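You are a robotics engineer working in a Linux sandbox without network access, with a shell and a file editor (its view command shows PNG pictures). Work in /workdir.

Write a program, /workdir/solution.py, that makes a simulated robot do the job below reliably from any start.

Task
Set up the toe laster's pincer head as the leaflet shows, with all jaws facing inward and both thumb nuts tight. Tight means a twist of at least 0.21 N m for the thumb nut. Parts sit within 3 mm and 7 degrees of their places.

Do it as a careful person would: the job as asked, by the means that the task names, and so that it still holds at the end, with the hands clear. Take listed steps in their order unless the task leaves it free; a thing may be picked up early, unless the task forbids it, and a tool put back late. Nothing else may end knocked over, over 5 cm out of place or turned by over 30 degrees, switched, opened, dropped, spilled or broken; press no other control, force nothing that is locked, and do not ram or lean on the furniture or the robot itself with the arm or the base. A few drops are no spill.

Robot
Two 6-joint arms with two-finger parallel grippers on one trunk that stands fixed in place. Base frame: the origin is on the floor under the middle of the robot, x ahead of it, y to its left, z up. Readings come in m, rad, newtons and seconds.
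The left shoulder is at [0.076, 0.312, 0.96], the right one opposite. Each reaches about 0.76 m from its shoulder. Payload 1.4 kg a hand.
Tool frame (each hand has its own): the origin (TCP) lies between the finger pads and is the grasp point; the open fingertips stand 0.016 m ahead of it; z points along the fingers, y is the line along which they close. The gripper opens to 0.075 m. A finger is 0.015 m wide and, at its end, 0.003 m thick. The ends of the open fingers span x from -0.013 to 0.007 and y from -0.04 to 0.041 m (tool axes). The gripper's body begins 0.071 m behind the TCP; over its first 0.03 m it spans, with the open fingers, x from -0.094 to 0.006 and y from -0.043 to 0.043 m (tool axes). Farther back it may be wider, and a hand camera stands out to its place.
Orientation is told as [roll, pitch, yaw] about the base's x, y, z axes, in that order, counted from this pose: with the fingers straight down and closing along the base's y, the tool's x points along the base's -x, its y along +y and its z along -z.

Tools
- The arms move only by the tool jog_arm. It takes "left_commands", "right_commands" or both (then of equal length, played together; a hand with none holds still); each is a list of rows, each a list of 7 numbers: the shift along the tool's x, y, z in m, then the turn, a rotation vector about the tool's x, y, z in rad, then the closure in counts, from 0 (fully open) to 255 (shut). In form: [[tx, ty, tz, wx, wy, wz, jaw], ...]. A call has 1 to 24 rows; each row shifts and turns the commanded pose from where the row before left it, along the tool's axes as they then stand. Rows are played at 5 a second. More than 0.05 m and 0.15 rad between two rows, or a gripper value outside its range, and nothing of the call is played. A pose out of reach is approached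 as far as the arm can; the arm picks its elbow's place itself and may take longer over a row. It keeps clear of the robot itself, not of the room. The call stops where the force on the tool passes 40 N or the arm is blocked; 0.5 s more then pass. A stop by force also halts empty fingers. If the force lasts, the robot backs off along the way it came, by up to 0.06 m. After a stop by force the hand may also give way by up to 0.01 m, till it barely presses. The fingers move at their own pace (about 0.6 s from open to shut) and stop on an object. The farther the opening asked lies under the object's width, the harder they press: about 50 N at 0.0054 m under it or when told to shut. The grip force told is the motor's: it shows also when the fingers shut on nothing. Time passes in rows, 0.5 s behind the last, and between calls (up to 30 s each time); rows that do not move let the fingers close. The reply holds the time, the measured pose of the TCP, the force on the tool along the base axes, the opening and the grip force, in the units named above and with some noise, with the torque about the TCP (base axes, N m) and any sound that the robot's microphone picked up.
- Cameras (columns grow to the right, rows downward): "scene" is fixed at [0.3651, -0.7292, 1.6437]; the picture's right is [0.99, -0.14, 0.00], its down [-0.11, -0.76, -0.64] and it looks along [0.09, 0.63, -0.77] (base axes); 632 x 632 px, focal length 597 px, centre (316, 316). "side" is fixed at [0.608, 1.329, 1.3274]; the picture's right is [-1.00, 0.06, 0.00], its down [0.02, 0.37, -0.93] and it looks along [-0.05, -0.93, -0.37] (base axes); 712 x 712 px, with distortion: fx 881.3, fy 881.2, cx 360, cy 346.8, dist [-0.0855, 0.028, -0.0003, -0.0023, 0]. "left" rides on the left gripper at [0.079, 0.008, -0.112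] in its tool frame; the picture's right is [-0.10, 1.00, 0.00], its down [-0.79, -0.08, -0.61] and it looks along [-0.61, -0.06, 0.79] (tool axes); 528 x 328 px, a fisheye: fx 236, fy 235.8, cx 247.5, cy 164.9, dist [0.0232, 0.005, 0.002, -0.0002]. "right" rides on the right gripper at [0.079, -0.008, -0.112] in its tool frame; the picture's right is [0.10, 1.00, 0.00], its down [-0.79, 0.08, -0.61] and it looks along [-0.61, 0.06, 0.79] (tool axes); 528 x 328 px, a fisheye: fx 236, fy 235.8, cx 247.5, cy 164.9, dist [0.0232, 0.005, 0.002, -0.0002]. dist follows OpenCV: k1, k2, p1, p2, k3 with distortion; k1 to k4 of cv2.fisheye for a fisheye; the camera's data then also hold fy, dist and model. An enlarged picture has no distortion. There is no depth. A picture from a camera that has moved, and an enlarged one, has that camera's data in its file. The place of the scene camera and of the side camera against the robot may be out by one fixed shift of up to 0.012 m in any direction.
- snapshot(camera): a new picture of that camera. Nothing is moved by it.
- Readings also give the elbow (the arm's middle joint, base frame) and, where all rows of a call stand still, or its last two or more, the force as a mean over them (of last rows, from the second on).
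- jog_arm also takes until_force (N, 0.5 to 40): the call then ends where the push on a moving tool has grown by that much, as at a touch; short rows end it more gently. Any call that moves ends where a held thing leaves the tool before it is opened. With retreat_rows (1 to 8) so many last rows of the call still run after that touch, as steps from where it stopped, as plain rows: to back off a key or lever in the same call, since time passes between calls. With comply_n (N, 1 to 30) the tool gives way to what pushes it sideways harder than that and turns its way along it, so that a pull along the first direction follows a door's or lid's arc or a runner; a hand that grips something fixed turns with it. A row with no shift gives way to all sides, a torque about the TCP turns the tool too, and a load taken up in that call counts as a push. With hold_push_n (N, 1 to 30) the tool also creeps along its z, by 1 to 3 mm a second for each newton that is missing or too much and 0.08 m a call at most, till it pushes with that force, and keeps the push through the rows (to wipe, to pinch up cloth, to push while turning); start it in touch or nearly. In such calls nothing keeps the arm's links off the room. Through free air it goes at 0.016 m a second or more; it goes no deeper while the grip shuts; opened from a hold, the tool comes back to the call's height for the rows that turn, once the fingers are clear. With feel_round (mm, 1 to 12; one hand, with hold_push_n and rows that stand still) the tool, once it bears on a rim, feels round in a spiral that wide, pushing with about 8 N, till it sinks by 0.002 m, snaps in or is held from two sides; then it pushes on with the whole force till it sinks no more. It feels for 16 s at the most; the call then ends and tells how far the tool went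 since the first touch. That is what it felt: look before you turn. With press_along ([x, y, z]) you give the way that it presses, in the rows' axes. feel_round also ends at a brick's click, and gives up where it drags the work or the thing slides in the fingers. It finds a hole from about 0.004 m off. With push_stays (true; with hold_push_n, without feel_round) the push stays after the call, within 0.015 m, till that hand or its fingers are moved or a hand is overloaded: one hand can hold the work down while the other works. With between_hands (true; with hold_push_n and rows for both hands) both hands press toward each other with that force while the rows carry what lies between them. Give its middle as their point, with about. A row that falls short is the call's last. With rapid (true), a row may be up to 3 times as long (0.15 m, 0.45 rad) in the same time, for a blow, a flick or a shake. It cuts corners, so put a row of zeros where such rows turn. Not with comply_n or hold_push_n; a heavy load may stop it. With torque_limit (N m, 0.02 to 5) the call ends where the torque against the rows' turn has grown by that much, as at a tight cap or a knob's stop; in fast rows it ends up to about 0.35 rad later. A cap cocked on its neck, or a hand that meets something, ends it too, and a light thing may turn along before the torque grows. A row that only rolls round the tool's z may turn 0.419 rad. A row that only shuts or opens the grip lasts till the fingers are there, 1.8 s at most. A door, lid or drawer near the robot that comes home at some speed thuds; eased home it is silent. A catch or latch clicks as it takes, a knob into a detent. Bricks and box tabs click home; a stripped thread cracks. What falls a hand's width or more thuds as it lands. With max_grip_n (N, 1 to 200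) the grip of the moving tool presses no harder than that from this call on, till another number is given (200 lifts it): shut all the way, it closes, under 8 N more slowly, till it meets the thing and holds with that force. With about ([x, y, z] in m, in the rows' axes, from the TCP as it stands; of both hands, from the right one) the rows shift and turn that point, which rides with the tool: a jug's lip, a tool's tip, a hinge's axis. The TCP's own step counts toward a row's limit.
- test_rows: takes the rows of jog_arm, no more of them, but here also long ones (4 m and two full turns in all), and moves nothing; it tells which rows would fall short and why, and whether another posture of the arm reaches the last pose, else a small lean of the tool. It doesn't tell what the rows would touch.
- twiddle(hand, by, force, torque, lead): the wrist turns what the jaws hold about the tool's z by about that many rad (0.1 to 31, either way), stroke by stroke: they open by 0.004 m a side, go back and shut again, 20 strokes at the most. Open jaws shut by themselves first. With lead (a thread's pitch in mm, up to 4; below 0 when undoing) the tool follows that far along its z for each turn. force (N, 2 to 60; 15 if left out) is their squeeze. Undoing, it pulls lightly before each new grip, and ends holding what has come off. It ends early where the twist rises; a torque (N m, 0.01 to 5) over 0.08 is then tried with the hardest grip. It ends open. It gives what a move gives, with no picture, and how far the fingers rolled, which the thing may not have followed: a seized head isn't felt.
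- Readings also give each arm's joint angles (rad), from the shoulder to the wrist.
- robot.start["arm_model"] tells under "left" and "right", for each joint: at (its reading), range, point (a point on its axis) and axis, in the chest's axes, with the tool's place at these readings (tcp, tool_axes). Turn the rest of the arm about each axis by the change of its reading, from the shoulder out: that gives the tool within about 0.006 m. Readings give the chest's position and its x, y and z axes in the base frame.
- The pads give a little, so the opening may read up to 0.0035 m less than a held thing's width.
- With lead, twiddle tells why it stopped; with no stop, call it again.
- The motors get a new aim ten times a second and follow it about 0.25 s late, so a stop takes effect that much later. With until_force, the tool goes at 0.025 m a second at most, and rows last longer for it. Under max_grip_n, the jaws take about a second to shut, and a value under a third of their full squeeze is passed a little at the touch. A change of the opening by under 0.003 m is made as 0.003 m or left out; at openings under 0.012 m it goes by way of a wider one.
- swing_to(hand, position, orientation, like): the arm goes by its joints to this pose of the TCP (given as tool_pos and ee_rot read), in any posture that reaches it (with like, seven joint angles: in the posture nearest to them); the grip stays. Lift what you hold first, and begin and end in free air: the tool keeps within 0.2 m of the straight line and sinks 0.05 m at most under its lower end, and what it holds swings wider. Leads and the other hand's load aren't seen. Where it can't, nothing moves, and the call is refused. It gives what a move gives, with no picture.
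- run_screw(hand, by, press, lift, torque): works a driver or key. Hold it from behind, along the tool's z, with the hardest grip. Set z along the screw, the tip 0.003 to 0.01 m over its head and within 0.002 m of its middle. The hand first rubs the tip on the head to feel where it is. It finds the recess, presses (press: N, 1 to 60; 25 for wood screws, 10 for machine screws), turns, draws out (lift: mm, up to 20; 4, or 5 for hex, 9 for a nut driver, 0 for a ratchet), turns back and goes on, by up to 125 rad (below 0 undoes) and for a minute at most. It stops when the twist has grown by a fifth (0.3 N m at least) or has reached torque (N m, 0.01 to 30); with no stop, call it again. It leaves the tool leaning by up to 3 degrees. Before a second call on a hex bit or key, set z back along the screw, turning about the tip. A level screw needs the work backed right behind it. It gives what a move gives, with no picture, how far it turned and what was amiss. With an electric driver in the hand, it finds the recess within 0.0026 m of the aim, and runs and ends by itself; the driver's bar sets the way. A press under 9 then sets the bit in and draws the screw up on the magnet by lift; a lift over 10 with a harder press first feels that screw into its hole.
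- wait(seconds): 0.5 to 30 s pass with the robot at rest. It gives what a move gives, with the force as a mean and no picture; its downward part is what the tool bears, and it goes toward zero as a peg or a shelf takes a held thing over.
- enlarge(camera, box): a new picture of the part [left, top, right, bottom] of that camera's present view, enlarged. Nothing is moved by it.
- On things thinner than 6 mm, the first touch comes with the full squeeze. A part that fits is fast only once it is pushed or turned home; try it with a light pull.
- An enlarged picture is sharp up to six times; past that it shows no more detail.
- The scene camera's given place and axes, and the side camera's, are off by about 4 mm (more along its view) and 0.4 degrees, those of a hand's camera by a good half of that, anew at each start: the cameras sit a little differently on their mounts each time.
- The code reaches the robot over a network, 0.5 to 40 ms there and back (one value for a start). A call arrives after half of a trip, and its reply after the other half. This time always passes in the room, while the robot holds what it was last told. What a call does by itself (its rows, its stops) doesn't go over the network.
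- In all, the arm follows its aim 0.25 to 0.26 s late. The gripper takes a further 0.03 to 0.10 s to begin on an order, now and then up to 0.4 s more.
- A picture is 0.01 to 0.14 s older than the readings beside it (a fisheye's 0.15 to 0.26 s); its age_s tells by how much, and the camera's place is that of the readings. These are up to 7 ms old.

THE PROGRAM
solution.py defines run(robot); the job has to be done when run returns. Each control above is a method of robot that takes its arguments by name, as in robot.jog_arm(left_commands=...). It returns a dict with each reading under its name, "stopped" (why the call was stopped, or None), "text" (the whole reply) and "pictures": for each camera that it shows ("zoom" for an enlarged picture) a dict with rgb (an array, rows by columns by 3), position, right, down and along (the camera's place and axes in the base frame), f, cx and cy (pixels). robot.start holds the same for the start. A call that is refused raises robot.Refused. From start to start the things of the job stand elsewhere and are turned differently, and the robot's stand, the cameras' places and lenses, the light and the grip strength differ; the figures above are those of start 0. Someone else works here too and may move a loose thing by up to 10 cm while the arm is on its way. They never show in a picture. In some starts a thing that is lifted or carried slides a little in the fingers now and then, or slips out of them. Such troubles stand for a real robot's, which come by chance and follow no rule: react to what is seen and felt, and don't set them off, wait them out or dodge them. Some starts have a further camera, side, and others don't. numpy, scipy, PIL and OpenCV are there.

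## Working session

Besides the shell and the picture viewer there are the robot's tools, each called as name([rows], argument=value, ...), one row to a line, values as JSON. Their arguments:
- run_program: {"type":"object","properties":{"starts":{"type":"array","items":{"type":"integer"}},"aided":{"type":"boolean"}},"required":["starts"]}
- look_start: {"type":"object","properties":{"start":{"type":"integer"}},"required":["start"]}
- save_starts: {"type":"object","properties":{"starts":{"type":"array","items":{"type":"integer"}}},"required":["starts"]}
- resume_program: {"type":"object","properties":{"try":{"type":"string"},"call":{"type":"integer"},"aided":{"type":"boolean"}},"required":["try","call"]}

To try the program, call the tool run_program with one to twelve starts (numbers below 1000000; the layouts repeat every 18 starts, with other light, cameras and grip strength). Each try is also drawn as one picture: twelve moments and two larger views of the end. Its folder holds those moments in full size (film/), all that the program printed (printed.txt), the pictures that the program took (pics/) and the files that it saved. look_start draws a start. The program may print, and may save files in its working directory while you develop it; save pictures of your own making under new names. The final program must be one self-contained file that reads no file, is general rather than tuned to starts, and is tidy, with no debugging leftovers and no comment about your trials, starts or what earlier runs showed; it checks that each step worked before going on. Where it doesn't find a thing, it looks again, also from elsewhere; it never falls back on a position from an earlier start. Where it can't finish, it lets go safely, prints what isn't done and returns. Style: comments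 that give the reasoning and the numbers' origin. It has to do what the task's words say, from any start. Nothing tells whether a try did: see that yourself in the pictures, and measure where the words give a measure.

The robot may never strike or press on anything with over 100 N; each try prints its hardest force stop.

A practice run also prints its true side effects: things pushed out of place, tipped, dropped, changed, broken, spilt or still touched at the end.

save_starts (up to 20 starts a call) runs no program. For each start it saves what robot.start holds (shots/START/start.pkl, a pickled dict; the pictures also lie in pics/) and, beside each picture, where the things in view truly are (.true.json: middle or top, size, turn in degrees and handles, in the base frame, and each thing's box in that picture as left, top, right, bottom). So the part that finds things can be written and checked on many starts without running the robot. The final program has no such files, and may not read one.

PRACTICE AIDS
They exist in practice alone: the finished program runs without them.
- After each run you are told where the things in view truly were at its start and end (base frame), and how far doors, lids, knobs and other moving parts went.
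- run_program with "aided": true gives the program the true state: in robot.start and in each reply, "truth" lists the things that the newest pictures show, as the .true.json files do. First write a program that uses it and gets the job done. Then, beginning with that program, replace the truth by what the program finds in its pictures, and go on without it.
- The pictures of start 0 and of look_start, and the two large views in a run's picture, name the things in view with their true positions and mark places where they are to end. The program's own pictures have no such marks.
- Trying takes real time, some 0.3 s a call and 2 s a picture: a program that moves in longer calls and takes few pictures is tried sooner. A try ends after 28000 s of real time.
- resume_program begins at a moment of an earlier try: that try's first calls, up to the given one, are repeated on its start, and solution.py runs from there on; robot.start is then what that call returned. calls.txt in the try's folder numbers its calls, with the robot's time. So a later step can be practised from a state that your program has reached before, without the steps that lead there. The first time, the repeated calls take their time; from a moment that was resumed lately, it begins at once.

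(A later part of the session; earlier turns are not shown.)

View /workdir/view/m.jpg

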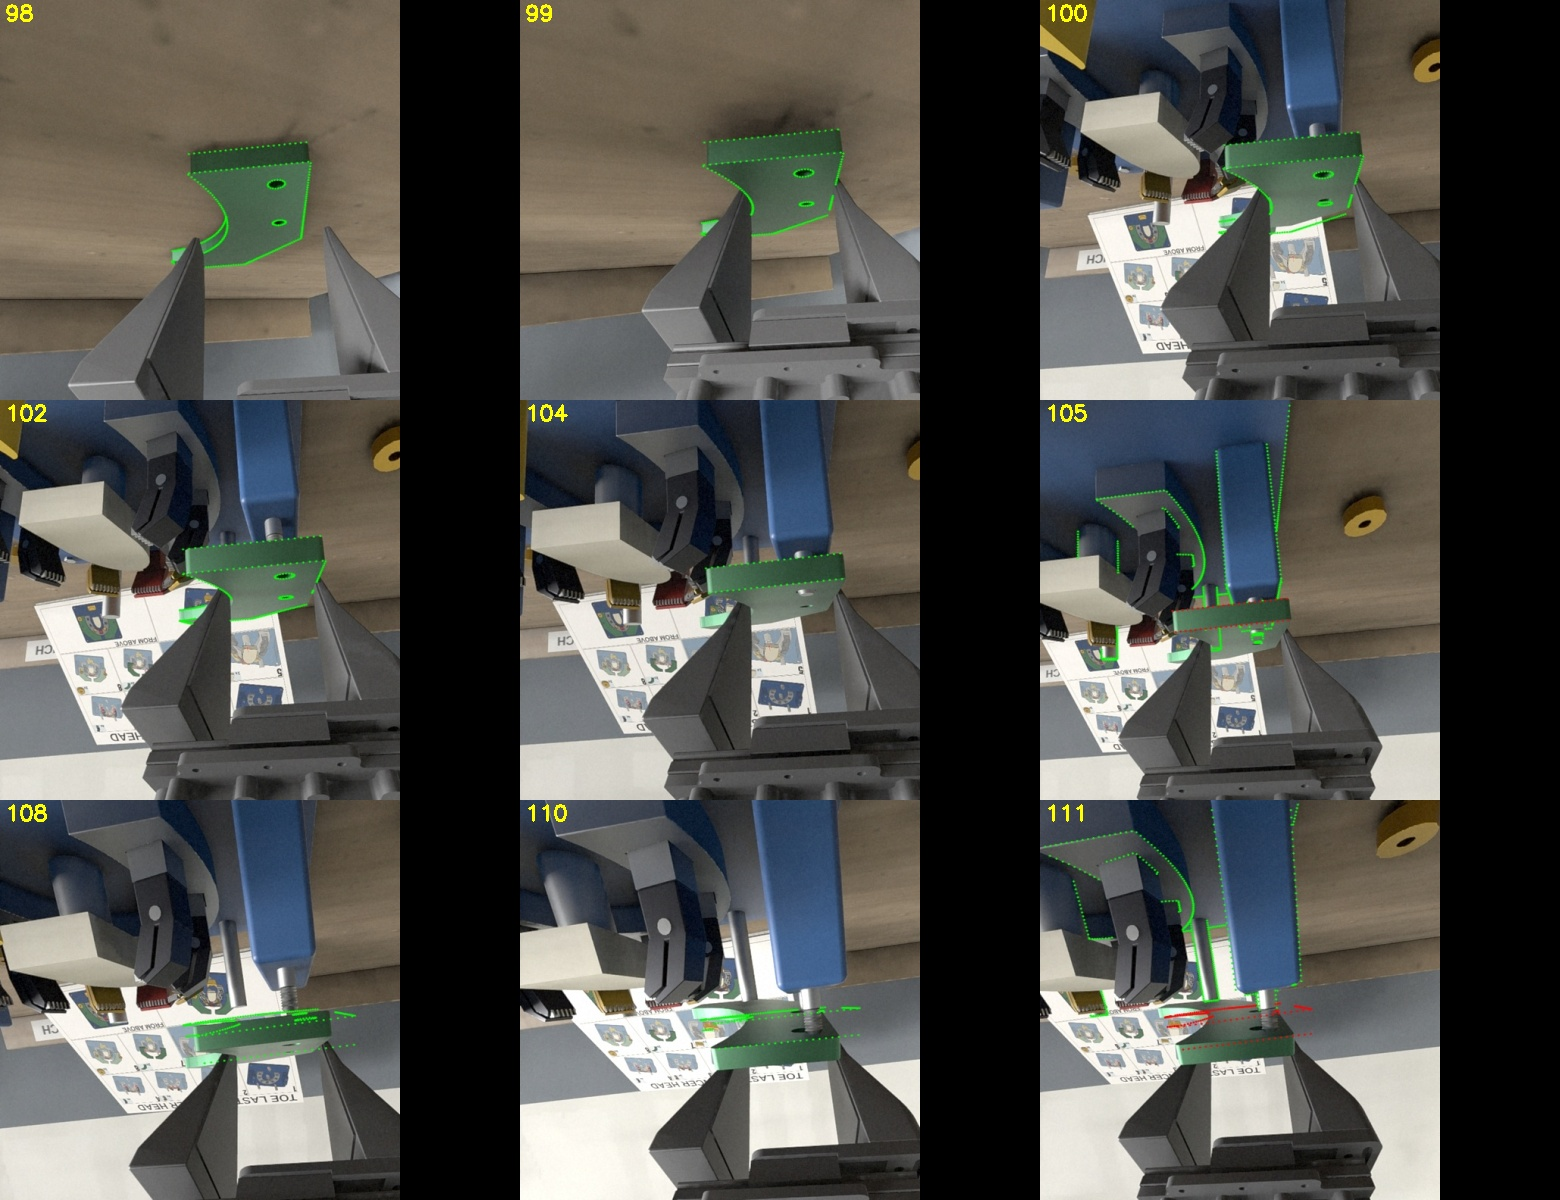

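```bash
cd /workdir/runs; for d in 039_start13 039_start7 040_start112 040_start123 040_start118; do echo == $d; awk '/^FILL wiper/{p=1} /^FILL thumb/{p=0} p' $d/o.txt | grep -v -E '^\s+(head|v[0-9]|sight|\+|scan)' | sed -E 's/ v[0-9]+ / /; s/ m[0-9.]+ f[-0-9.]+//; s/^ +//' | cut -c1-80 | head -${N:-34}; done
```

```text
== 039_start13
FILL wiper plate #558 t764 r1035
way wiper plate left [565 208 740]y139 cost 6.6 tilt 0>0 w50 stop [513 310 740]y
line 1 [-1.3 0.4 -1.6 -0.0 0.1 0.2] F [0 0 1]
settle 1 [0.6 0.4 0.6 -0.3 0.0 -0.1] F [-0 -0 0]
line 1 [7.3 -0.6 12.2 -0.2 -1.8 0.1] F [-0 1 -3]
load s0.66 n149 [-0.7 -0.4 -0.8 0.1 -0.5 -0.2] w50.9
way wiper plate left held cost 8.8 tilt 1>1 w50 stop [513 310 740]y-100 #571 t78
load s0.68 n149 [0.2 0.2 0.3 -0.4 0.2 -0.0] w50.9
line 1 [2.9 -0.6 3.8 -0.2 -0.8 -0.1] F [1 0 3]
settle 1 [1.0 0.2 1.8 -0.0 -0.5 0.0] F [1 -0 -2]
line 1 [0.1 -0.0 -1.5 0.0 0.0 0.0] F [-1 0 3]
line 1 [0.3 1.0 1.2 0.1 -0.4 0.3] F [0 -1 -1]
way wiper plate left [512 310 740]y-100 cost 1.8 tilt 0>0 w48 seat #580 t801 r10
line 1 [-1.3 0.2 -2.4 0.1 0.3 0.3] F [0 1 1]
settle 1 [-0.4 0.0 0.4 0.1 0.2 0.1] F [0 0 -0]
line 1 [3.8 -0.4 8.5 -0.1 -0.8 -0.0] F [-0 -1 -2]
load s0.82 n165 [-1.1 0.4 1.1 -0.2 0.1 0.5] w48.2
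way wiper plate left held cost 0.0 tilt 0>0 w48 seat #590 t818 r1091
load s0.81 n165 [0.3 -0.1 -0.5 -0.0 0.2 -0.0] w48.2
line 1 [2.8 -1.5 -0.7 -0.4 -0.7 -0.1] F [1 0 -2]
settle 1 [-0.8 0.7 0.3 0.2 0.1 0.1] F [0 -1 -2]
load s0.82 n165 [-0.1 -0.0 0.1 0.0 -0.0 -0.0] w48.2
settle 0 [1.3 -0.6 1.3 -0.3 -0.2 -0.0] F [-0 -0 -2]
sink 0.0 [1.8 -0.8 1.2 -0.5 -0.5 0.0] F [0 -1 -2]
load s0.78 n150 [0.0 -0.0 -0.1 -0.1 0.0 -0.0] w48.2
line 1 [0.1 -0.4 -1.7 -0.1 0.1 0.0] F [-1 0 3]
line 1 [1.0 -1.2 0.9 -0.1 -0.2 0.1] F [-1 -0 0]
inspect wiper plate s0.77 n208 [-0.3 0.2 0.2 -0.1 0.1 0.0] #614 t838 r1117
FILL wiper plate #614 t838 r1117
way wiper plate right [470 -467 750]y15T180 cost 1.8 tilt 0>0 w48 seat #614 t838
line 1 [-1.4 -0.6 -2.9 -0.1 0.6 -0.2] F [0 0 0]
line 1 [-1.1 -0.7 -2.4 -0.1 0.4 0.1] F [-1 -0 1]
settle 1 [-0.1 0.3 0.2 0.2 -0.0 0.1] F [0 -0 -0]
line 1 [6.6 -1.9 11.9 -0.5 -1.8 -0.0] F [-0 0 -4]
== 039_start7
FILL wiper plate #453 t610 r845
way wiper plate left [455 368 740]y-170 cost 6.8 tilt 0>0 w48 stop [467 150 740]
line 1 [1.4 1.2 -1.0 0.1 -0.2 0.0] F [-2 -0 -0]
line 1 [-2.6 -0.4 -1.7 0.0 0.3 -0.2] F [-0 -0 1]
settle 1 [-0.4 -0.2 -0.0 0.1 0.2 0.1] F [-0 0 0]
line 1 [-0.6 -0.9 9.0 0.0 -0.1 -0.1] F [0 -0 -3]
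load s0.68 n236 [0.7 -0.7 -0.5 -0.0 -1.7 0.4] w48.2
way wiper plate left held cost 5.4 tilt 1>1 w48 stop [467 150 740]y80 #464 t630 
load s0.72 n241 [-0.5 -0.1 0.0 0.0 -1.0 0.1] w48.2
line 1 [1.9 0.6 0.8 0.1 -0.3 0.0] F [-1 -0 -0]
settle 1 [1.0 1.0 -0.2 0.2 -0.1 0.0] F [-2 1 -1]
line 1 [-0.4 0.6 -1.6 0.1 0.2 0.1] F [0 -0 -0]
line 1 [1.3 -0.6 4.1 -0.2 -0.5 -0.3] F [-0 0 -1]
way wiper plate left [466 148 740]y80 cost 2.4 tilt 10>10 w48 seat #471 t642 r88
line 1 [-3.4 0.1 -4.2 0.1 1.1 -0.0] F [-1 -0 0]
line 1 [-2.6 0.2 -2.2 0.2 0.4 0.1] F [-2 0 0]
settle 1 [-0.1 0.4 -0.0 0.3 -0.3 0.1] F [-1 0 1]
line 1 [7.9 -2.5 10.7 -0.3 -1.6 0.0] F [-0 -0 -3]
load s0.80 n196 [4.6 -0.2 -6.5 -0.1 7.7 -1.1] w48.7
way wiper plate left held cost 0.7 tilt 17>17 w48 seat #482 t661 r900
load s0.80 n200 [-1.7 -0.3 -9.1 0.0 12.2 -0.4] w48.7
line 1 [4.9 -3.8 5.8 -1.2 -1.6 0.1] F [1 -1 -1]
settle 1 [1.0 -0.5 0.6 -0.1 -0.3 0.1] F [1 -1 -3]
load s0.77 n206 [-1.5 -0.2 -3.7 -0.3 5.2 0.1] w48.7
settle 0 [5.4 -2.6 3.5 -0.3 -1.5 0.4] F [-0 0 -3]
sink 0.1 [0.0 -0.9 -0.1 0.1 -0.1 0.0] F [-1 1 1]
load s0.75 n200 [-1.7 -0.1 -1.2 -0.1 3.1 -0.2] w48.7
line 1 [0.9 -0.2 -3.3 -0.3 -0.3 -0.0] F [-1 0 4]
line 1 [-2.2 0.5 -0.3 -0.1 -0.0 0.0] F [1 -1 0]
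inspect wiper plate s0.80 n240 [-0.0 0.2 0.2 -0.0 -0.0 0.0] #508 t687 r938
FILL wiper plate #508 t687 r938
way wiper plate right [466 -478 750]y50T180 cost 1.9 tilt 0>0 w48 seat #508 t687
line 1 [-1.1 -0.9 -2.9 -0.3 0.7 0.1] F [-2 1 2]
settle 1 [0.2 -0.2 0.5 -0.0 0.1 -0.1] F [-0 -0 -1]
== 040_start112
FILL wiper plate #451 t561 r748
way wiper plate left [564 224 740]y-46 cost 2.6 tilt 20>20 w48 seat #451 t561 r7
line 1 [0.5 0.4 -0.4 -0.0 0.1 0.3] F [-2 1 -0]
settle 1 [-0.8 -0.4 0.2 -0.2 0.6 -0.1] F [1 0 -0]
line 1 [13.4 -4.3 16.9 -1.2 -3.0 -0.1] F [1 -0 -3]
load s0.80 n202 [-0.3 -0.3 1.4 0.3 -1.0 -0.7] w48.0
way wiper plate left held cost 0.2 tilt 19>19 w48 seat #464 t584 r771
load s0.77 n196 [-0.1 0.1 0.6 -0.0 -0.1 -0.1] w47.8
line 1 [6.6 -5.4 3.0 -1.3 -1.8 -0.1] F [0 -0 -2]
settle 1 [-0.1 -0.4 1.8 -0.1 -0.0 -0.1] F [-1 1 -2]
load s0.73 n195 [-0.2 -0.0 -1.4 0.2 2.2 0.0] w47.8
settle 0 [3.6 -3.0 3.3 -0.5 -0.9 0.1] F [-0 0 -3]
sink 0.0 [-0.0 -0.6 1.2 -0.2 -0.3 -0.2] F [1 -1 -0]
load s0.75 n190 [-0.2 0.1 -1.4 -0.0 2.7 -0.1] w47.8
line 1 [0.1 0.4 -2.9 0.0 -0.1 -0.1] F [0 -0 3]
line 1 [0.1 -0.7 6.0 -0.1 -0.1 0.1] F [-0 1 -0]
inspect wiper plate s0.80 n225 [0.0 0.2 0.7 -0.3 0.1 0.2] #494 t608 r803
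FILL wiper plate #494 t608 r803
way wiper plate right [385 -536 750]y62T180 cost 1.8 tilt 0>0 w48 seat #494 t608
Setback: the wiper plate is not where it was.
way wiper plate right [337 -609 750]y-159T180 cost 1.8 tilt 0>0 w48 seat #508 t6
line 1 [-0.6 1.3 -1.2 0.0 0.4 -0.0] F [2 -0 0]
settle 1 [0.2 -0.3 -0.2 -0.3 0.1 -0.1] F [-1 0 0]
line 1 [5.0 -5.1 10.6 -1.1 -1.3 -0.0] F [0 1 -3]
load s0.76 n165 [0.1 -0.0 -0.1 0.1 -0.7 0.1] w48.2
way wiper plate right held cost 0.0 tilt 1>1 w48 seat #518 t646 r842
load s0.76 n164 [0.2 -0.1 -0.5 0.0 0.3 0.0] w48.2
settle 1 [0.8 0.2 -0.5 0.1 0.2 -0.0] F [1 -0 -3]
load s0.77 n165 [0.0 -0.0 -0.1 -0.1 0.2 0.1] w48.2
settle 0 [2.3 0.0 2.1 0.0 -0.6 0.0] F [-0 1 -3]
sink 0.4 [0.0 -0.0 -0.4 -0.0 -0.3 -0.1] F [0 0 -2]
load s0.77 n158 [0.0 0.2 -0.6 0.1 1.1 0.2] w48.2
line 1 [0.1 0.3 -0.8 0.1 -0.0 0.0] F [0 -1 3]
line 1 [1.8 0.3 2.8 0.1 -0.6 0.0] F [-0 -0 -1]
== 040_start123
FILL wiper plate #470 t628 r807
way wiper plate left [598 451 740]y-95 cost 2.2 tilt 0>0 w48 seat #470 t628 r810
line 1 [-2.0 -0.5 -2.9 -0.0 0.6 0.1] F [-3 -1 0]
line 1 [0.0 0.3 -3.1 0.1 0.1 -0.0] F [2 0 1]
settle 1 [0.4 0.2 -0.1 0.0 0.1 -0.0] F [-5 -0 1]
line 1 [-0.3 0.1 3.8 0.0 -0.2 0.0] F [-0 -0 -3]
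load s0.80 n161 [-0.3 0.6 0.1 -0.3 0.2 0.5] w48.2
way wiper plate left held cost 0.0 tilt 0>0 w48 seat #489 t659 r834
load s0.78 n165 [0.4 -0.2 -0.4 0.0 0.2 -0.0] w48.2
settle 0 [1.5 -0.7 0.5 -0.2 -0.2 -0.1] F [-1 0 -3]
load s0.79 n166 [-0.1 -0.0 0.1 0.1 0.1 -0.0] w48.2
settle 1 [-0.1 0.1 1.0 0.0 0.0 0.0] F [0 -0 -2]
sink 0.4 [1.0 -0.6 -0.4 -0.2 -0.3 -0.1] F [2 -0 -2]
load s0.77 n151 [0.0 -0.0 0.0 -0.1 0.1 -0.1] w48.2
line 1 [-0.1 0.8 -1.2 -0.1 -0.2 0.1] F [-0 1 2]
line 1 [2.6 -2.0 3.7 -0.4 -0.7 -0.1] F [-0 0 -1]
inspect wiper plate s0.72 n201 [-0.3 0.1 0.0 -0.3 0.1 0.2] #514 t678 r862
FILL wiper plate #514 t678 r862
way wiper plate right [367 -395 750]y38T180 cost 1.8 tilt 0>0 w48 seat #514 t678
line 1 [-0.7 1.6 -1.3 -0.3 0.0 0.2] F [0 -0 1]
settle 1 [-0.3 -0.9 0.2 -0.2 -0.4 -0.4] F [1 -0 1]
line 1 [5.1 -1.1 5.6 -0.3 -1.3 0.1] F [0 -0 -4]
load s0.72 n158 [0.7 -0.2 0.2 0.1 -0.4 0.1] w48.2
way wiper plate right held cost 0.0 tilt 1>1 w48 seat #525 t696 r879
load s0.73 n158 [0.3 0.0 -0.6 -0.1 0.5 0.1] w48.2
settle 1 [-0.4 -0.5 -0.1 -0.2 0.1 0.0] F [2 1 -3]
load s0.73 n157 [-0.1 -0.0 0.0 -0.1 -0.1 -0.0] w48.2
settle 1 [0.2 -0.1 -1.3 -0.2 0.1 -0.1] F [2 1 -3]
sink 0.4 [1.1 0.4 -0.4 0.3 -0.4 0.0] F [1 -0 -2]
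load s0.74 n150 [0.1 0.2 -0.0 0.0 0.2 0.2] w48.2
line 1 [-0.2 -0.2 -1.2 0.1 -0.4 0.0] F [0 0 3]
line 1 [1.6 0.4 1.6 0.1 -0.2 0.1] F [-0 1 -1]
inspect wiper plate s0.75 n199 [-0.0 0.0 -0.6 -0.1 0.2 -0.2] #542 t710 r898
== 040_start118
FILL wiper plate #717 t1005 r1196
way wiper plate left [775 255 740]y-170 cost 16.1 tilt 40>40 w50 stop [605 134 7
line 1 [1.5 0.7 2.3 0.0 -0.5 0.1] F [-2 -0 -0]
line 1 [0.8 0.8 -2.0 0.3 -0.3 0.4] F [-2 -0 0]
settle 1 [0.1 0.1 0.4 0.1 0.4 -0.0] F [-1 -0 1]
line 1 [15.9 0.1 30.8 -0.0 -3.8 0.0] F [0 1 -4]
load s0.74 n220 [-1.3 0.4 -2.2 -0.0 -1.7 -0.3] w50.4
way wiper plate left held cost 13.4 tilt 39>39 w50 stop [605 134 740]y140 #731 t
load s0.78 n213 [-1.9 -0.8 -1.6 0.3 -1.2 0.2] w50.4
line 1 [2.8 -1.7 5.3 -0.6 -0.8 -0.2] F [0 0 -1]
settle 0 [2.8 -0.5 4.6 -0.2 -0.5 -0.1] F [-0 -0 -3]
line 1 [0.7 -0.1 0.3 -0.0 -0.1 0.1] F [1 0 -2]
line 1 [1.0 -1.7 0.3 0.1 0.0 -0.3] F [0 1 -1]
way wiper plate left [602 135 740]y140 cost 10.0 tilt 30>30 w48 stop [551 136 74
line 1 [2.4 0.6 -0.5 0.5 -0.3 0.2] F [-2 0 1]
settle 1 [-0.3 -0.2 0.1 0.2 0.3 0.1] F [2 -1 1]
line 1 [10.0 -1.7 17.5 -0.4 -2.1 0.1] F [0 1 -4]
load s0.78 n216 [-0.3 -0.0 0.9 0.0 -0.6 0.1] w47.8
way wiper plate left held cost 11.9 tilt 29>29 w48 stop [551 136 740]y100 #749 t
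load s0.68 n215 [-0.4 -0.2 -0.9 -0.1 -0.8 0.3] w47.8
line 1 [1.8 -0.2 2.9 0.3 -0.6 0.0] F [0 2 -3]
settle 0 [3.6 -0.0 4.0 0.2 -0.7 0.1] F [0 0 -2]
line 1 [-0.6 -0.2 -0.0 0.0 0.1 -0.0] F [0 1 -1]
line 1 [0.3 -0.3 3.1 -0.3 -0.1 -0.2] F [-0 -0 0]
way wiper plate left [548 136 740]y100 cost 4.6 tilt 50>50 w50 seat #758 t1063 r
line 1 [-0.4 -0.6 -1.8 0.0 0.1 0.2] F [-0 0 1]
line 1 [-3.5 1.5 -4.0 0.0 1.0 0.2] F [0 -0 -0]
settle 1 [-0.6 0.6 -0.3 -0.2 0.1 -0.2] F [1 -0 -0]
line 1 [9.6 -2.8 14.8 -0.4 -2.3 0.0] F [1 -1 -4]
load s0.56 n209 [1.3 -0.2 1.7 -0.0 -1.1 -0.2] w50.6
way wiper plate left held cost 1.2 tilt 49>49 w50 seat #772 t1083 r1261
load s0.57 n212 [-2.5 0.9 0.1 0.6 1.3 0.1] w50.6
line 1 [9.0 -6.3 9.5 -1.6 -2.7 -0.2] F [2 -0 -2]
settle 0 [4.9 -3.3 6.2 -0.6 -1.5 -0.1] F [-1 1 -3]
```

```bash
cd /workdir; wc -l src/*; cat dev/brief.sh; cat dev/build.py; cat dev/probe_full.py
```

```text
   266 src/a_geom.py
   104 src/b_models.py
   210 src/c_vision.py
   381 src/d_arm.py
   166 src/e_kit.py
   339 src/f_plan.py
   328 src/g_world.py
   562 src/h_job.py
  2356 total
#!/bin/bash
# setbacks and outcome of runs
for d in "$@"; do echo "== $d"; grep -E 'Setback|STOP|SHORT|SOUND|PUSH|SHED|NO WAY|Not done|set up|END|Traceback|Error|prove|^FILL' /workdir/runs/$d/o.txt | cut -c1-130 | awk '/^FILL/{f=$0;next}{if(f){print f;f=""};print}'; done
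import glob,sys
def build(out='/workdir/dev/core.py',extra=''):
    s=''.join(open(f).read() for f in sorted(glob.glob('/workdir/src/[a-z]_*.py')))
    open(out,'w').write(s+extra)
if __name__=='__main__':
    build()
    if len(sys.argv)>1 and sys.argv[1]=='final': build('/workdir/solution.py')
import os
os.environ['OMP_NUM_THREADS']=os.environ['OPENBLAS_NUM_THREADS']='1'
import sys
sys.path.insert(0,'/workdir/dev')
from harness import *
def run(robot):
    main(robot)
```

```bash
cd /workdir; cat src/d_arm.py
```

```text
# ================================================================ the arms
# Link lengths and joint ranges are those of robot.start["arm_model"]. The left arm's first and last
# two joints count the other way round.

MIRROR = {'left': -1, 'right': 1}
LOW = np.array([-2.583, -1.536, 0.035, -1.536, 0.035, -2.059])
HIGH = np.array([3.019, 2.059, 3.054, 1.536, 3.107, 2.059])
DOWN = np.diag([-1.0, 1, -1])       # the tool's axes at roll, pitch and yaw zero
FLANGE = frame(DOWN, (-0.044, 0, -0.1663))
AXES = [2, 1, 1, 1, 0, 2]
LINKS = np.array([[0, 0, 0], [0.02, 0, 0], [0, 0, 0.264], [0.245, 0, 0.06], [0, 0, -0.074], [0, 0, 0]])
ZERO = np.array([0, 0, 1, 1, 1, 0]) * np.pi / 2
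# Rough masses (kg) and their places on the links: they only shape the sag, whose size is measured.
MASSES = [(0, (0, 0, 0)), (1.0, (0, 0, 0.15)), (0.8, (0.12, 0, 0.05)), (0.45, (0.04, 0, -0.06)),
          (0.35, (0, 0, -0.03)), (0.6, (0, 0, -0.075))]
STRETCH = np.array([0, -0.5, 1, -0.5, 0, 0])    # the joints' shares in drawing the wrist toward the shoulder
OPEN = 0.075


def senses(side):
    return np.array([MIRROR[side], 1, 1, 1, -MIRROR[side], -MIRROR[side]])


def shoulder(side):
    return np.array([0.06, -0.3 * MIRROR[side], 0.96])


def links(side, q):
    """The frames of the six links, for one set of joint angles or a stack of them."""
    angle = (np.asarray(q) - ZERO) * senses(side)
    T, frames = frame(None, shoulder(side)), []
    for j, axis in enumerate(AXES):
        a, b = (axis + 1) % 3, (axis + 2) % 3
        step = np.tile(frame(None, LINKS[j]), angle.shape[:-1] + (1, 1))
        step[..., a, a] = step[..., b, b] = np.cos(angle[..., j])
        step[..., b, a] = np.sin(angle[..., j])
        step[..., a, b] = -step[..., b, a]
        T = T @ step
        frames.append(T)
    return frames


def tool_at(side, q):
    return links(side, q)[5] @ FLANGE


def joints_for(side, T):
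    """The joint angles for a tool pose or a stack of them, elbow up; NaN where it is out of reach."""
    R = T[..., :3, :3]
    wrist = T[..., :3, 3] - R @ np.array([0.044, 0, 0.1663]) - shoulder(side)
    swing = np.arctan2(wrist[..., 1], wrist[..., 0])
    c, s = np.cos(swing)[..., None], np.sin(swing)[..., None]
    M = R @ DOWN
    row0, row1 = c * M[..., 0, :] + s * M[..., 1, :], c * M[..., 1, :] - s * M[..., 0, :]
    pitch, lean = np.arctan2(row0[..., 2], M[..., 2, 2]), -np.arcsin(row1[..., 2].clip(-1, 1))
    out = norm(wrist[..., :2]) - 0.02 + 0.074 * np.sin(pitch)
    up = wrist[..., 2] + 0.074 * np.cos(pitch)
    upper, fore, crank = 0.264, np.hypot(0.245, 0.06), np.arctan2(0.06, 0.245)
    cos = (out ** 2 + up ** 2 - upper ** 2 - fore ** 2) / (2 * upper * fore)
    bend = np.arccos(np.where(np.abs(cos) <= 1, cos, np.nan))
    lift = np.arctan2(out, up) - np.arctan2(fore * np.sin(bend), upper + fore * np.cos(bend))
    angle = np.stack([swing, lift, bend + crank - np.pi / 2, pitch - lift - bend - crank + np.pi / 2, lean,
                      np.arctan2(row1[..., 0], row1[..., 1])], -1)
    return angle * senses(side) + ZERO


def joint_axes(side, frames):
    return [sense * T[..., :3, axis] for sense, T, axis in zip(senses(side), frames, AXES)]


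def jacobian(side, q, point):
    frames = links(side, q)
    p = apply(frames[5] @ FLANGE, point)
    return np.array([np.r_[np.cross(a, p - T[:3, 3]), a] for a, T in zip(joint_axes(side, frames), frames)]).T


def gravity_torques(side, q):
    frames = links(side, q)
    moment, mass, torques = 0, 0, []
    for T, axis, (m, at) in list(zip(frames, joint_axes(side, frames), MASSES))[::-1]:
        moment, mass = moment + m * (T @ np.r_[at, 1])[..., :3], mass + m
        arm = moment - mass * T[..., :3, 3]
        torques.append(9.81 * (arm[..., 0] * axis[..., 1] - arm[..., 1] * axis[..., 0]))
    return np.stack(torques[::-1], -1)


class Arm:
    """One arm. Callers speak of where the tool truly is; this class knows how far the readings are out.

    errors, six of each: the joints' offsets, their sag per N m, their gear play, the nudge of the camera
    on its mount, and that of the whole arm on the trunk. USUAL and SPREAD say what to expect of them."""

    USUAL = np.r_[np.zeros(6), 0, 0.05, 0.15, 0.2, 0.2, 0, 0.13, 0.02, 0, 0.02, 0.04, 0.03, np.zeros(10), -0.6, 0] * DEG
    SPREAD = np.r_[np.full(6, 3 * DEG), np.array([1, 5, 10, 20, 40, 1, 4, 3, 1, 3, 4, 4]) / 100 * DEG,
                   np.full(3, 2.5 * MM), np.full(3, 0.3 * DEG), np.full(3, 15 * MM), np.array([0.5, 0.6, 0.01]) * DEG]

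    def __init__(self, robot, side):
        self.robot, self.side = robot, side
        self.errors = self.USUAL.copy()
        self.drift = np.zeros(6)        # the way each joint last went, -1 to 1: the side its play lies on
        self.q = None
        self.note(robot.start)
        self.aim = self.q.copy()        # the joint angles of the commanded pose
        self.doubt = np.inf             # how many calls have added to the commanded pose since it was set
        self.jaw = 0
        self.load = self.grip = self.held_width = None      # the thing in the hand, its pose in the tool frame
        self.trying, self.failures = None, []               # tool poses: the one now tried, and those that failed
        self.bench_colour, self.bench_samples = None, []
        # How far friction leaves each joint behind its aim, going down and going up; learnt on the way.
        self.lag = np.array([[4, 17, 5, 8, 9, 7], [4, 11, 5, 8, 9, 7]]) * 0.001
        self.lens = robot.start['pictures'][side]
        self.mount = inv(tool_at(side, self.q)) @ told_pose(self.lens)

    # ---- where it is

    def note(self, reply):
        q = np.delete(np.array(reply[self.side + '_joint angles'], float), 2)    # the third reading is a dummy
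        if self.q is not None:
            self.drift = np.clip(self.drift + (q - self.q) / 0.0025, -1, 1)
        self.q, self.reply = q, reply
        self.width = reply[self.side + '_gripper_width']
        return reply

    def bent(self, q, drift):
        """What has to be added to the readings q to get the true joint angles."""
        e = self.errors
        return e[:6] + e[6:12] * gravity_torques(self.side, q) - e[12:18] * drift

    @property
    def joints(self):
        return self.q + self.bent(self.q, self.drift)

    @property
    def base(self):
        return nudged(np.eye(4), self.errors[24:], shoulder(self.side))

    def links(self, joints):
        base = self.base
        return [base @ T for T in links(self.side, joints)]

    def tool_at(self, joints):
        return self.base @ tool_at(self.side, joints)

    def joints_for(self, T):
        return joints_for(self.side, inv(self.base) @ T)

    @property
    def tool(self):
        return self.tool_at(self.joints)

    def camera_on_tool(self):
        return nudged(self.mount, self.errors[18:24])

    def slack(self, joints):
        """How far (rad) a posture is from the nearest joint stop or from a straight elbow; < 0 if beyond."""
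        q = joints - self.errors[:6]
        room = np.minimum(np.minimum(q - LOW, HIGH - q).min(-1), np.minimum(q, joints)[..., 2] - 0.42)
        return np.nan_to_num(room, nan=-1)

    def solve(self, T, slack=0.03):
        joints = self.joints_for(T)
        return joints if np.all(self.slack(joints) > slack) else None

    # ---- looking

    def look(self, point, radius):
        """An enlarged picture of what lies within `radius` of the point, or None if that is out of view."""
        camera, lens = self.tool @ self.camera_on_tool(), self.lens
        c = apply(inv(camera), point)
        if c[2] < 0.3 * norm(c):
            return None
        off_axis = np.arccos(c[2] / norm(c))
        u, v = [lens['cx'], lens['cy']] + lens['f'] * off_axis * (1 + lens['dist'][0] * off_axis ** 2) * unit(c[:2])
        box = box_around(u, v, lens['f'] * np.arctan(radius / norm(c)), lens)
        if box is None:
            return None
        view = View(self.robot.enlarge(camera=self.side, box=box)['pictures']['zoom'], camera)
        view.camera = self
        return view

    def whole(self):
        return self.look(apply(self.tool @ self.mount, 0.3 * EZ), 0.45)

    def hand(self, T):
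        """The hand as (solid, pose) pairs."""
        return [(FINGERS[s], shifted(T, s * self.width / 2 * T[:3, 1])) for s in (1, -1)] + [(PALM, T)]

    def body(self, joints):
        frames, T = self.links(joints), self.tool_at(joints)
        return self.hand(T) + [(HAND_CAMERA, T), (WRIST, frames[4]), (FOREARM, frames[2]), (UPPER_ARM, frames[1])]

    def still_holds(self):
        return self.width > 0.5 * self.held_width

    # ---- moving

    def send(self, rows, **options):
        """False if the call was stopped. A row that the robot shortens, to keep clear of itself, stops
        nothing, but leaves the commanded pose short as well."""
        for k in range(0, len(rows), 24):
            reply = self.note(self.robot.jog_arm(**{self.side + '_commands': rows[k:k + 24]}, **options))
            self.doubt += 1
            if reply['stopped'] or 'out of reach' in reply['text']:
                self.aim, self.doubt = self.q.copy(), np.inf
                return False
        return True

    def play(self, aims, rest=1, **options):
        """Commands these joint angles one a row, and then `rest` rows for the arm to come to rest."""
        rows, T = [], tool_at(self.side, self.aim)
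        for aim in np.clip(aims, LOW + 0.003, HIGH - 0.003):
            whole = gap(tool_at(self.side, aim), T)
            # A row may be 0.05 m and 0.15 rad long.
            n = int(max(norm(whole[:3]) / 0.045, norm(whole[3:]) / 0.135)) + 1
            for following in tool_at(self.side, np.linspace(self.aim, aim, n + 1)[1:]):
                rows.append([*map(float, gap(inv(T) @ following, np.eye(4))), self.jaw])
                T = following
            self.aim = aim
        return self.send(rows + [[0] * 6 + [self.jaw]] * rest, **options)

    def set_aim(self, aim):
        """Commands joint angles close to the present ones outright. Rows only add to the commanded pose,
        which strays by some tenths of a mm with each call and is changed by a stop; a swing sets it anew.
        Near a joint's stop the robot might pick another posture for a swing, so there it has to be a row."""
        T = tool_at(self.side, aim)
        turn = Rotation.from_matrix(T[:3, :3] @ DOWN).as_euler('xyz')
        try:
            if min((aim - LOW).min(), (HIGH - aim).min()) > 0.02:
                stopped = self.note(self.robot.swing_to(hand=self.side, position=T[:3, 3].tolist(), orientation=turn.tolist(),
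                                                        like=np.insert(aim, 2, 0).tolist()))['stopped']
                self.aim, self.doubt = (self.q.copy(), np.inf) if stopped else (aim, 0)
                return not stopped
        except self.robot.Refused:
            pass
        return self.play([aim], rest=0)

    def follow(self, path, pace=0.03, rest=1, **options):
        """Goes through these true postures at up to `pace` m a row, easing in and out. Each joint's aim
        runs ahead by its lag, so that friction does not bend the path."""
        if self.doubt > 5:
            self.set_aim(self.aim)
        path = np.vstack([self.joints, path])
        path = np.vstack([path[:1]] + [np.linspace(a, b, 6)[1:] for a, b in zip(path, path[1:])])
        tips = tool_at(self.side, path)[:, :3, 3]
        rows = np.r_[0, np.cumsum(np.maximum(norm(np.diff(tips, axis=0)) / pace, norm(np.diff(path, axis=0)) / (4.5 * pace)))]
        n = int(rows[-1] + min(rows[-1], 2)) + 1
        speed = np.minimum(np.minimum(np.arange(n) + 1, n - np.arange(n)), 3)
        at = np.r_[0, np.cumsum(speed)] / speed.sum() * rows[-1]
        path = np.stack([np.interp(at, rows, column) for column in path.T], -1)
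        aims, lead, drift = [], self.lead(), self.drift
        for before, joints in zip(path, path[1:]):
            step = joints - before
            lead, drift = np.clip(lead + 8 * step, -self.lag[0], self.lag[1]), np.clip(drift + step / 0.0015, -1, 1)
            aims.append(joints - self.bent(joints - self.errors[:6], drift) + lead)
        start = self.q
        done = self.play(aims, rest, **options)
        way = np.sign(path[-1] - path[max(-4, -len(path))])
        self.learn_lag(way * (way * (self.q - start) > 0.02) * done)
        return done

    def lead(self):
        """How far the motors' aims are ahead of the joints. The robot meets a pose only to some 0.6 mm, anew
        for each command; the straighter the elbow, the more that is in angle. An elbow that is farther
        from its aim than friction explains is mostly that, and not to be made up for."""
        lead, scatter = self.aim - self.q, 0.6 * MM / (0.13 * np.sin(max(self.q[2] - 0.24, 0.1)))
        beyond = lead[2] - np.clip(lead[2], -self.lag[0, 2], self.lag[1, 2])
        return lead - STRETCH * beyond * scatter ** 2 / (scatter ** 2 + 0.004 ** 2)

    def learn_lag(self, way):
        lead = self.lead()
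        for j in np.flatnonzero(way):
            behind = way[j] * lead[j]
            if -0.01 < behind < 0.03:
                k = int(way[j] > 0)
                self.lag[k, j] = max(0.001, 0.75 * self.lag[k, j] + 0.25 * behind)

    def line(self, goal, pace=0.012, **options):
        """Goes straight to the pose; False if that is out of reach or the arm was stopped."""
        T = self.tool
        whole = gap(goal, T)
        n = int(max(norm(whole[:3]) / 0.008, norm(whole[3:]) / 0.05)) + 1
        path = self.solve(np.array([nudged(T, whole * (k + 1) / n) for k in range(n)]), -0.01)
        return path is not None and self.follow(path, pace, **options)

    def inch(self, miss, point, care=(1, 1, 1)):
        """One small step to take out the miss (a nudge at that point of the tool). Each joint that has to
        break loose lands some 2 mrad off, so only those that do more good than that are moved.
        care: the weight of a mm along x, y and z; a degree counts as a mm and a half."""
        W = np.r_[np.divide(care, MM), np.full(3, 1.5 / DEG)]
        J, miss = W[:, None] * jacobian(self.side, self.joints, point), W * miss
        best = (np.inf, None)
        for choice in range(1, 64):
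            free = (choice >> np.arange(6)) % 2 == 1
            step = np.zeros(6)
            step[free] = np.linalg.solve(J[:, free].T @ J[:, free] + np.eye(free.sum()) / 0.05 ** 2, J[:, free].T @ miss)
            cost = norm(J @ step - miss) ** 2 + (J[:, free] ** 2).sum() * 0.0015 ** 2
            if cost < best[0]:
                best = (cost, step)
        step, way = best[1], np.sign(best[1])
        lead, lag = self.lead(), np.where(way > 0, self.lag[1], self.lag[0])
        play = self.errors[12:18] * (way - self.drift) * (way != 0)
        lead = np.where(way != 0, way * np.maximum(0.8 * lag, way * lead), np.clip(lead, -0.3 * self.lag[0], 0.3 * self.lag[1]))
        return self.set_aim(self.q + step + play + lead)

    def settle(self, goal, point=(0, 0, 0), within=0.7, care=(1, 1, 0.4), tries=8):
        """Inches on till that point of the tool is within so many mm of where the goal has it."""
        for _ in range(tries):
            miss = gap(goal, self.tool, point)
            if norm(miss[:3] * care) < within * MM and norm(miss[3:]) < max(within, 0.7) * DEG:
                return True
            if not self.inch(miss, point, care):
                break
        return False

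    def sink(self, goal, point, step=3 * MM):
        """Inches straight down till that point of the tool is at the goal; gives how far short it stuck."""
        stalls = 0
        while True:
            miss = gap(goal, self.tool, point)
            left, miss[2] = -miss[2], max(miss[2], -step)
            if left < 1 * MM or stalls == 3 or not self.inch(miss, point):
                return max(left, 0)
            stalls = stalls + 1 if left + gap(goal, self.tool, point)[2] < -0.25 * miss[2] else 0

    def rest(self):
        self.note(self.robot.wait(seconds=0.5))

    def open_to(self, width, **options):
        self.jaw = int(np.clip(round(255 * (1 - width / OPEN)), 0, 255))
        return self.send([[0] * 6 + [self.jaw]] * 2, **options)


class Gauge:
    """Works out the head's place and both arms' errors from what the hand cameras have seen: the head,
    which stays where it is, and loose things, of which it is known that they rest on the level bench."""

    def __init__(self, arms, head, middle):
        self.arms, self.head, self.middle = arms, head, middle
        self.guess = np.r_[head[:2, 3], heading(head)]
        self.sightings = []

    def add(self, arm, view, fit, loose=None):
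        """loose: the middle of that thing and its pose set down flat, if it is not the head."""
        # The fit's own scatter, plus what the error model and the shapes leave over.
        rest = leeway(0.6, 0.1) if loose is None else leeway([30, 30, 1.5], [0.5, 0.5, 30])
        weight = np.linalg.inv(np.linalg.inv(fit.weight + leeway(50, 20)) + np.linalg.inv(rest))
        self.sightings.append((arm, arm.q, arm.drift, inv(view.pose) @ fit.pose, weight, loose))
        for _ in range(4 if len(self.sightings) < 20 else 1):
            self.improve()

    def improve(self):
        """One Gauss-Newton step on the head's x, y and heading and on the arms' errors."""
        def turning(lever):
            return np.block([[np.eye(3), np.cross(lever, np.eye(3))], [np.zeros((3, 3)), np.eye(3)]])

        x = np.concatenate([self.head[:2, 3], [heading(self.head)]] + [arm.errors for arm in self.arms])
        # The fixed camera that first showed the head may be 12 mm and 0.4 degrees out.
        weights = np.r_[8 * MM, 8 * MM, 0.5 * DEG, Arm.SPREAD, Arm.SPREAD] ** -2
        H, b = np.diag(weights), weights * (np.r_[self.guess, Arm.USUAL, Arm.USUAL] - x)
        for arm, q, drift, seen, weight, loose in self.sightings:
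            middle, place = loose or (self.middle, self.head)
            joints = q + arm.bent(q, drift)
            tool, camera = arm.tool_at(joints), arm.camera_on_tool()
            point = apply(camera @ seen, middle)
            by_joint, J = jacobian(arm.side, joints, point), np.zeros((6, len(x)))
            first = 3 + len(arm.errors) * self.arms.index(arm)
            J[:, first:first + len(arm.errors)] = np.c_[
                by_joint, by_joint * gravity_torques(arm.side, q), -by_joint * drift,
                np.kron(np.eye(2), tool[:3, :3]) @ turning(point - camera[:3, 3]), turning(apply(tool, point) - shoulder(arm.side))]
            if loose is None:
                J[[0, 1, 5], [0, 1, 2]] = -1
            miss = gap(place, tool @ camera @ seen, middle)
            weight = weight / np.sqrt(1 + miss @ weight @ miss / 20)    # a wild sighting counts for less
            H += J.T @ weight @ J
            b += J.T @ weight @ miss
        x += np.linalg.solve(H, b)
        self.head = frame(rot_z(x[2]), (x[0], x[1], BENCH))
        for arm, errors in zip(self.arms, x[3:].reshape(2, -1)):
            arm.errors = errors
```

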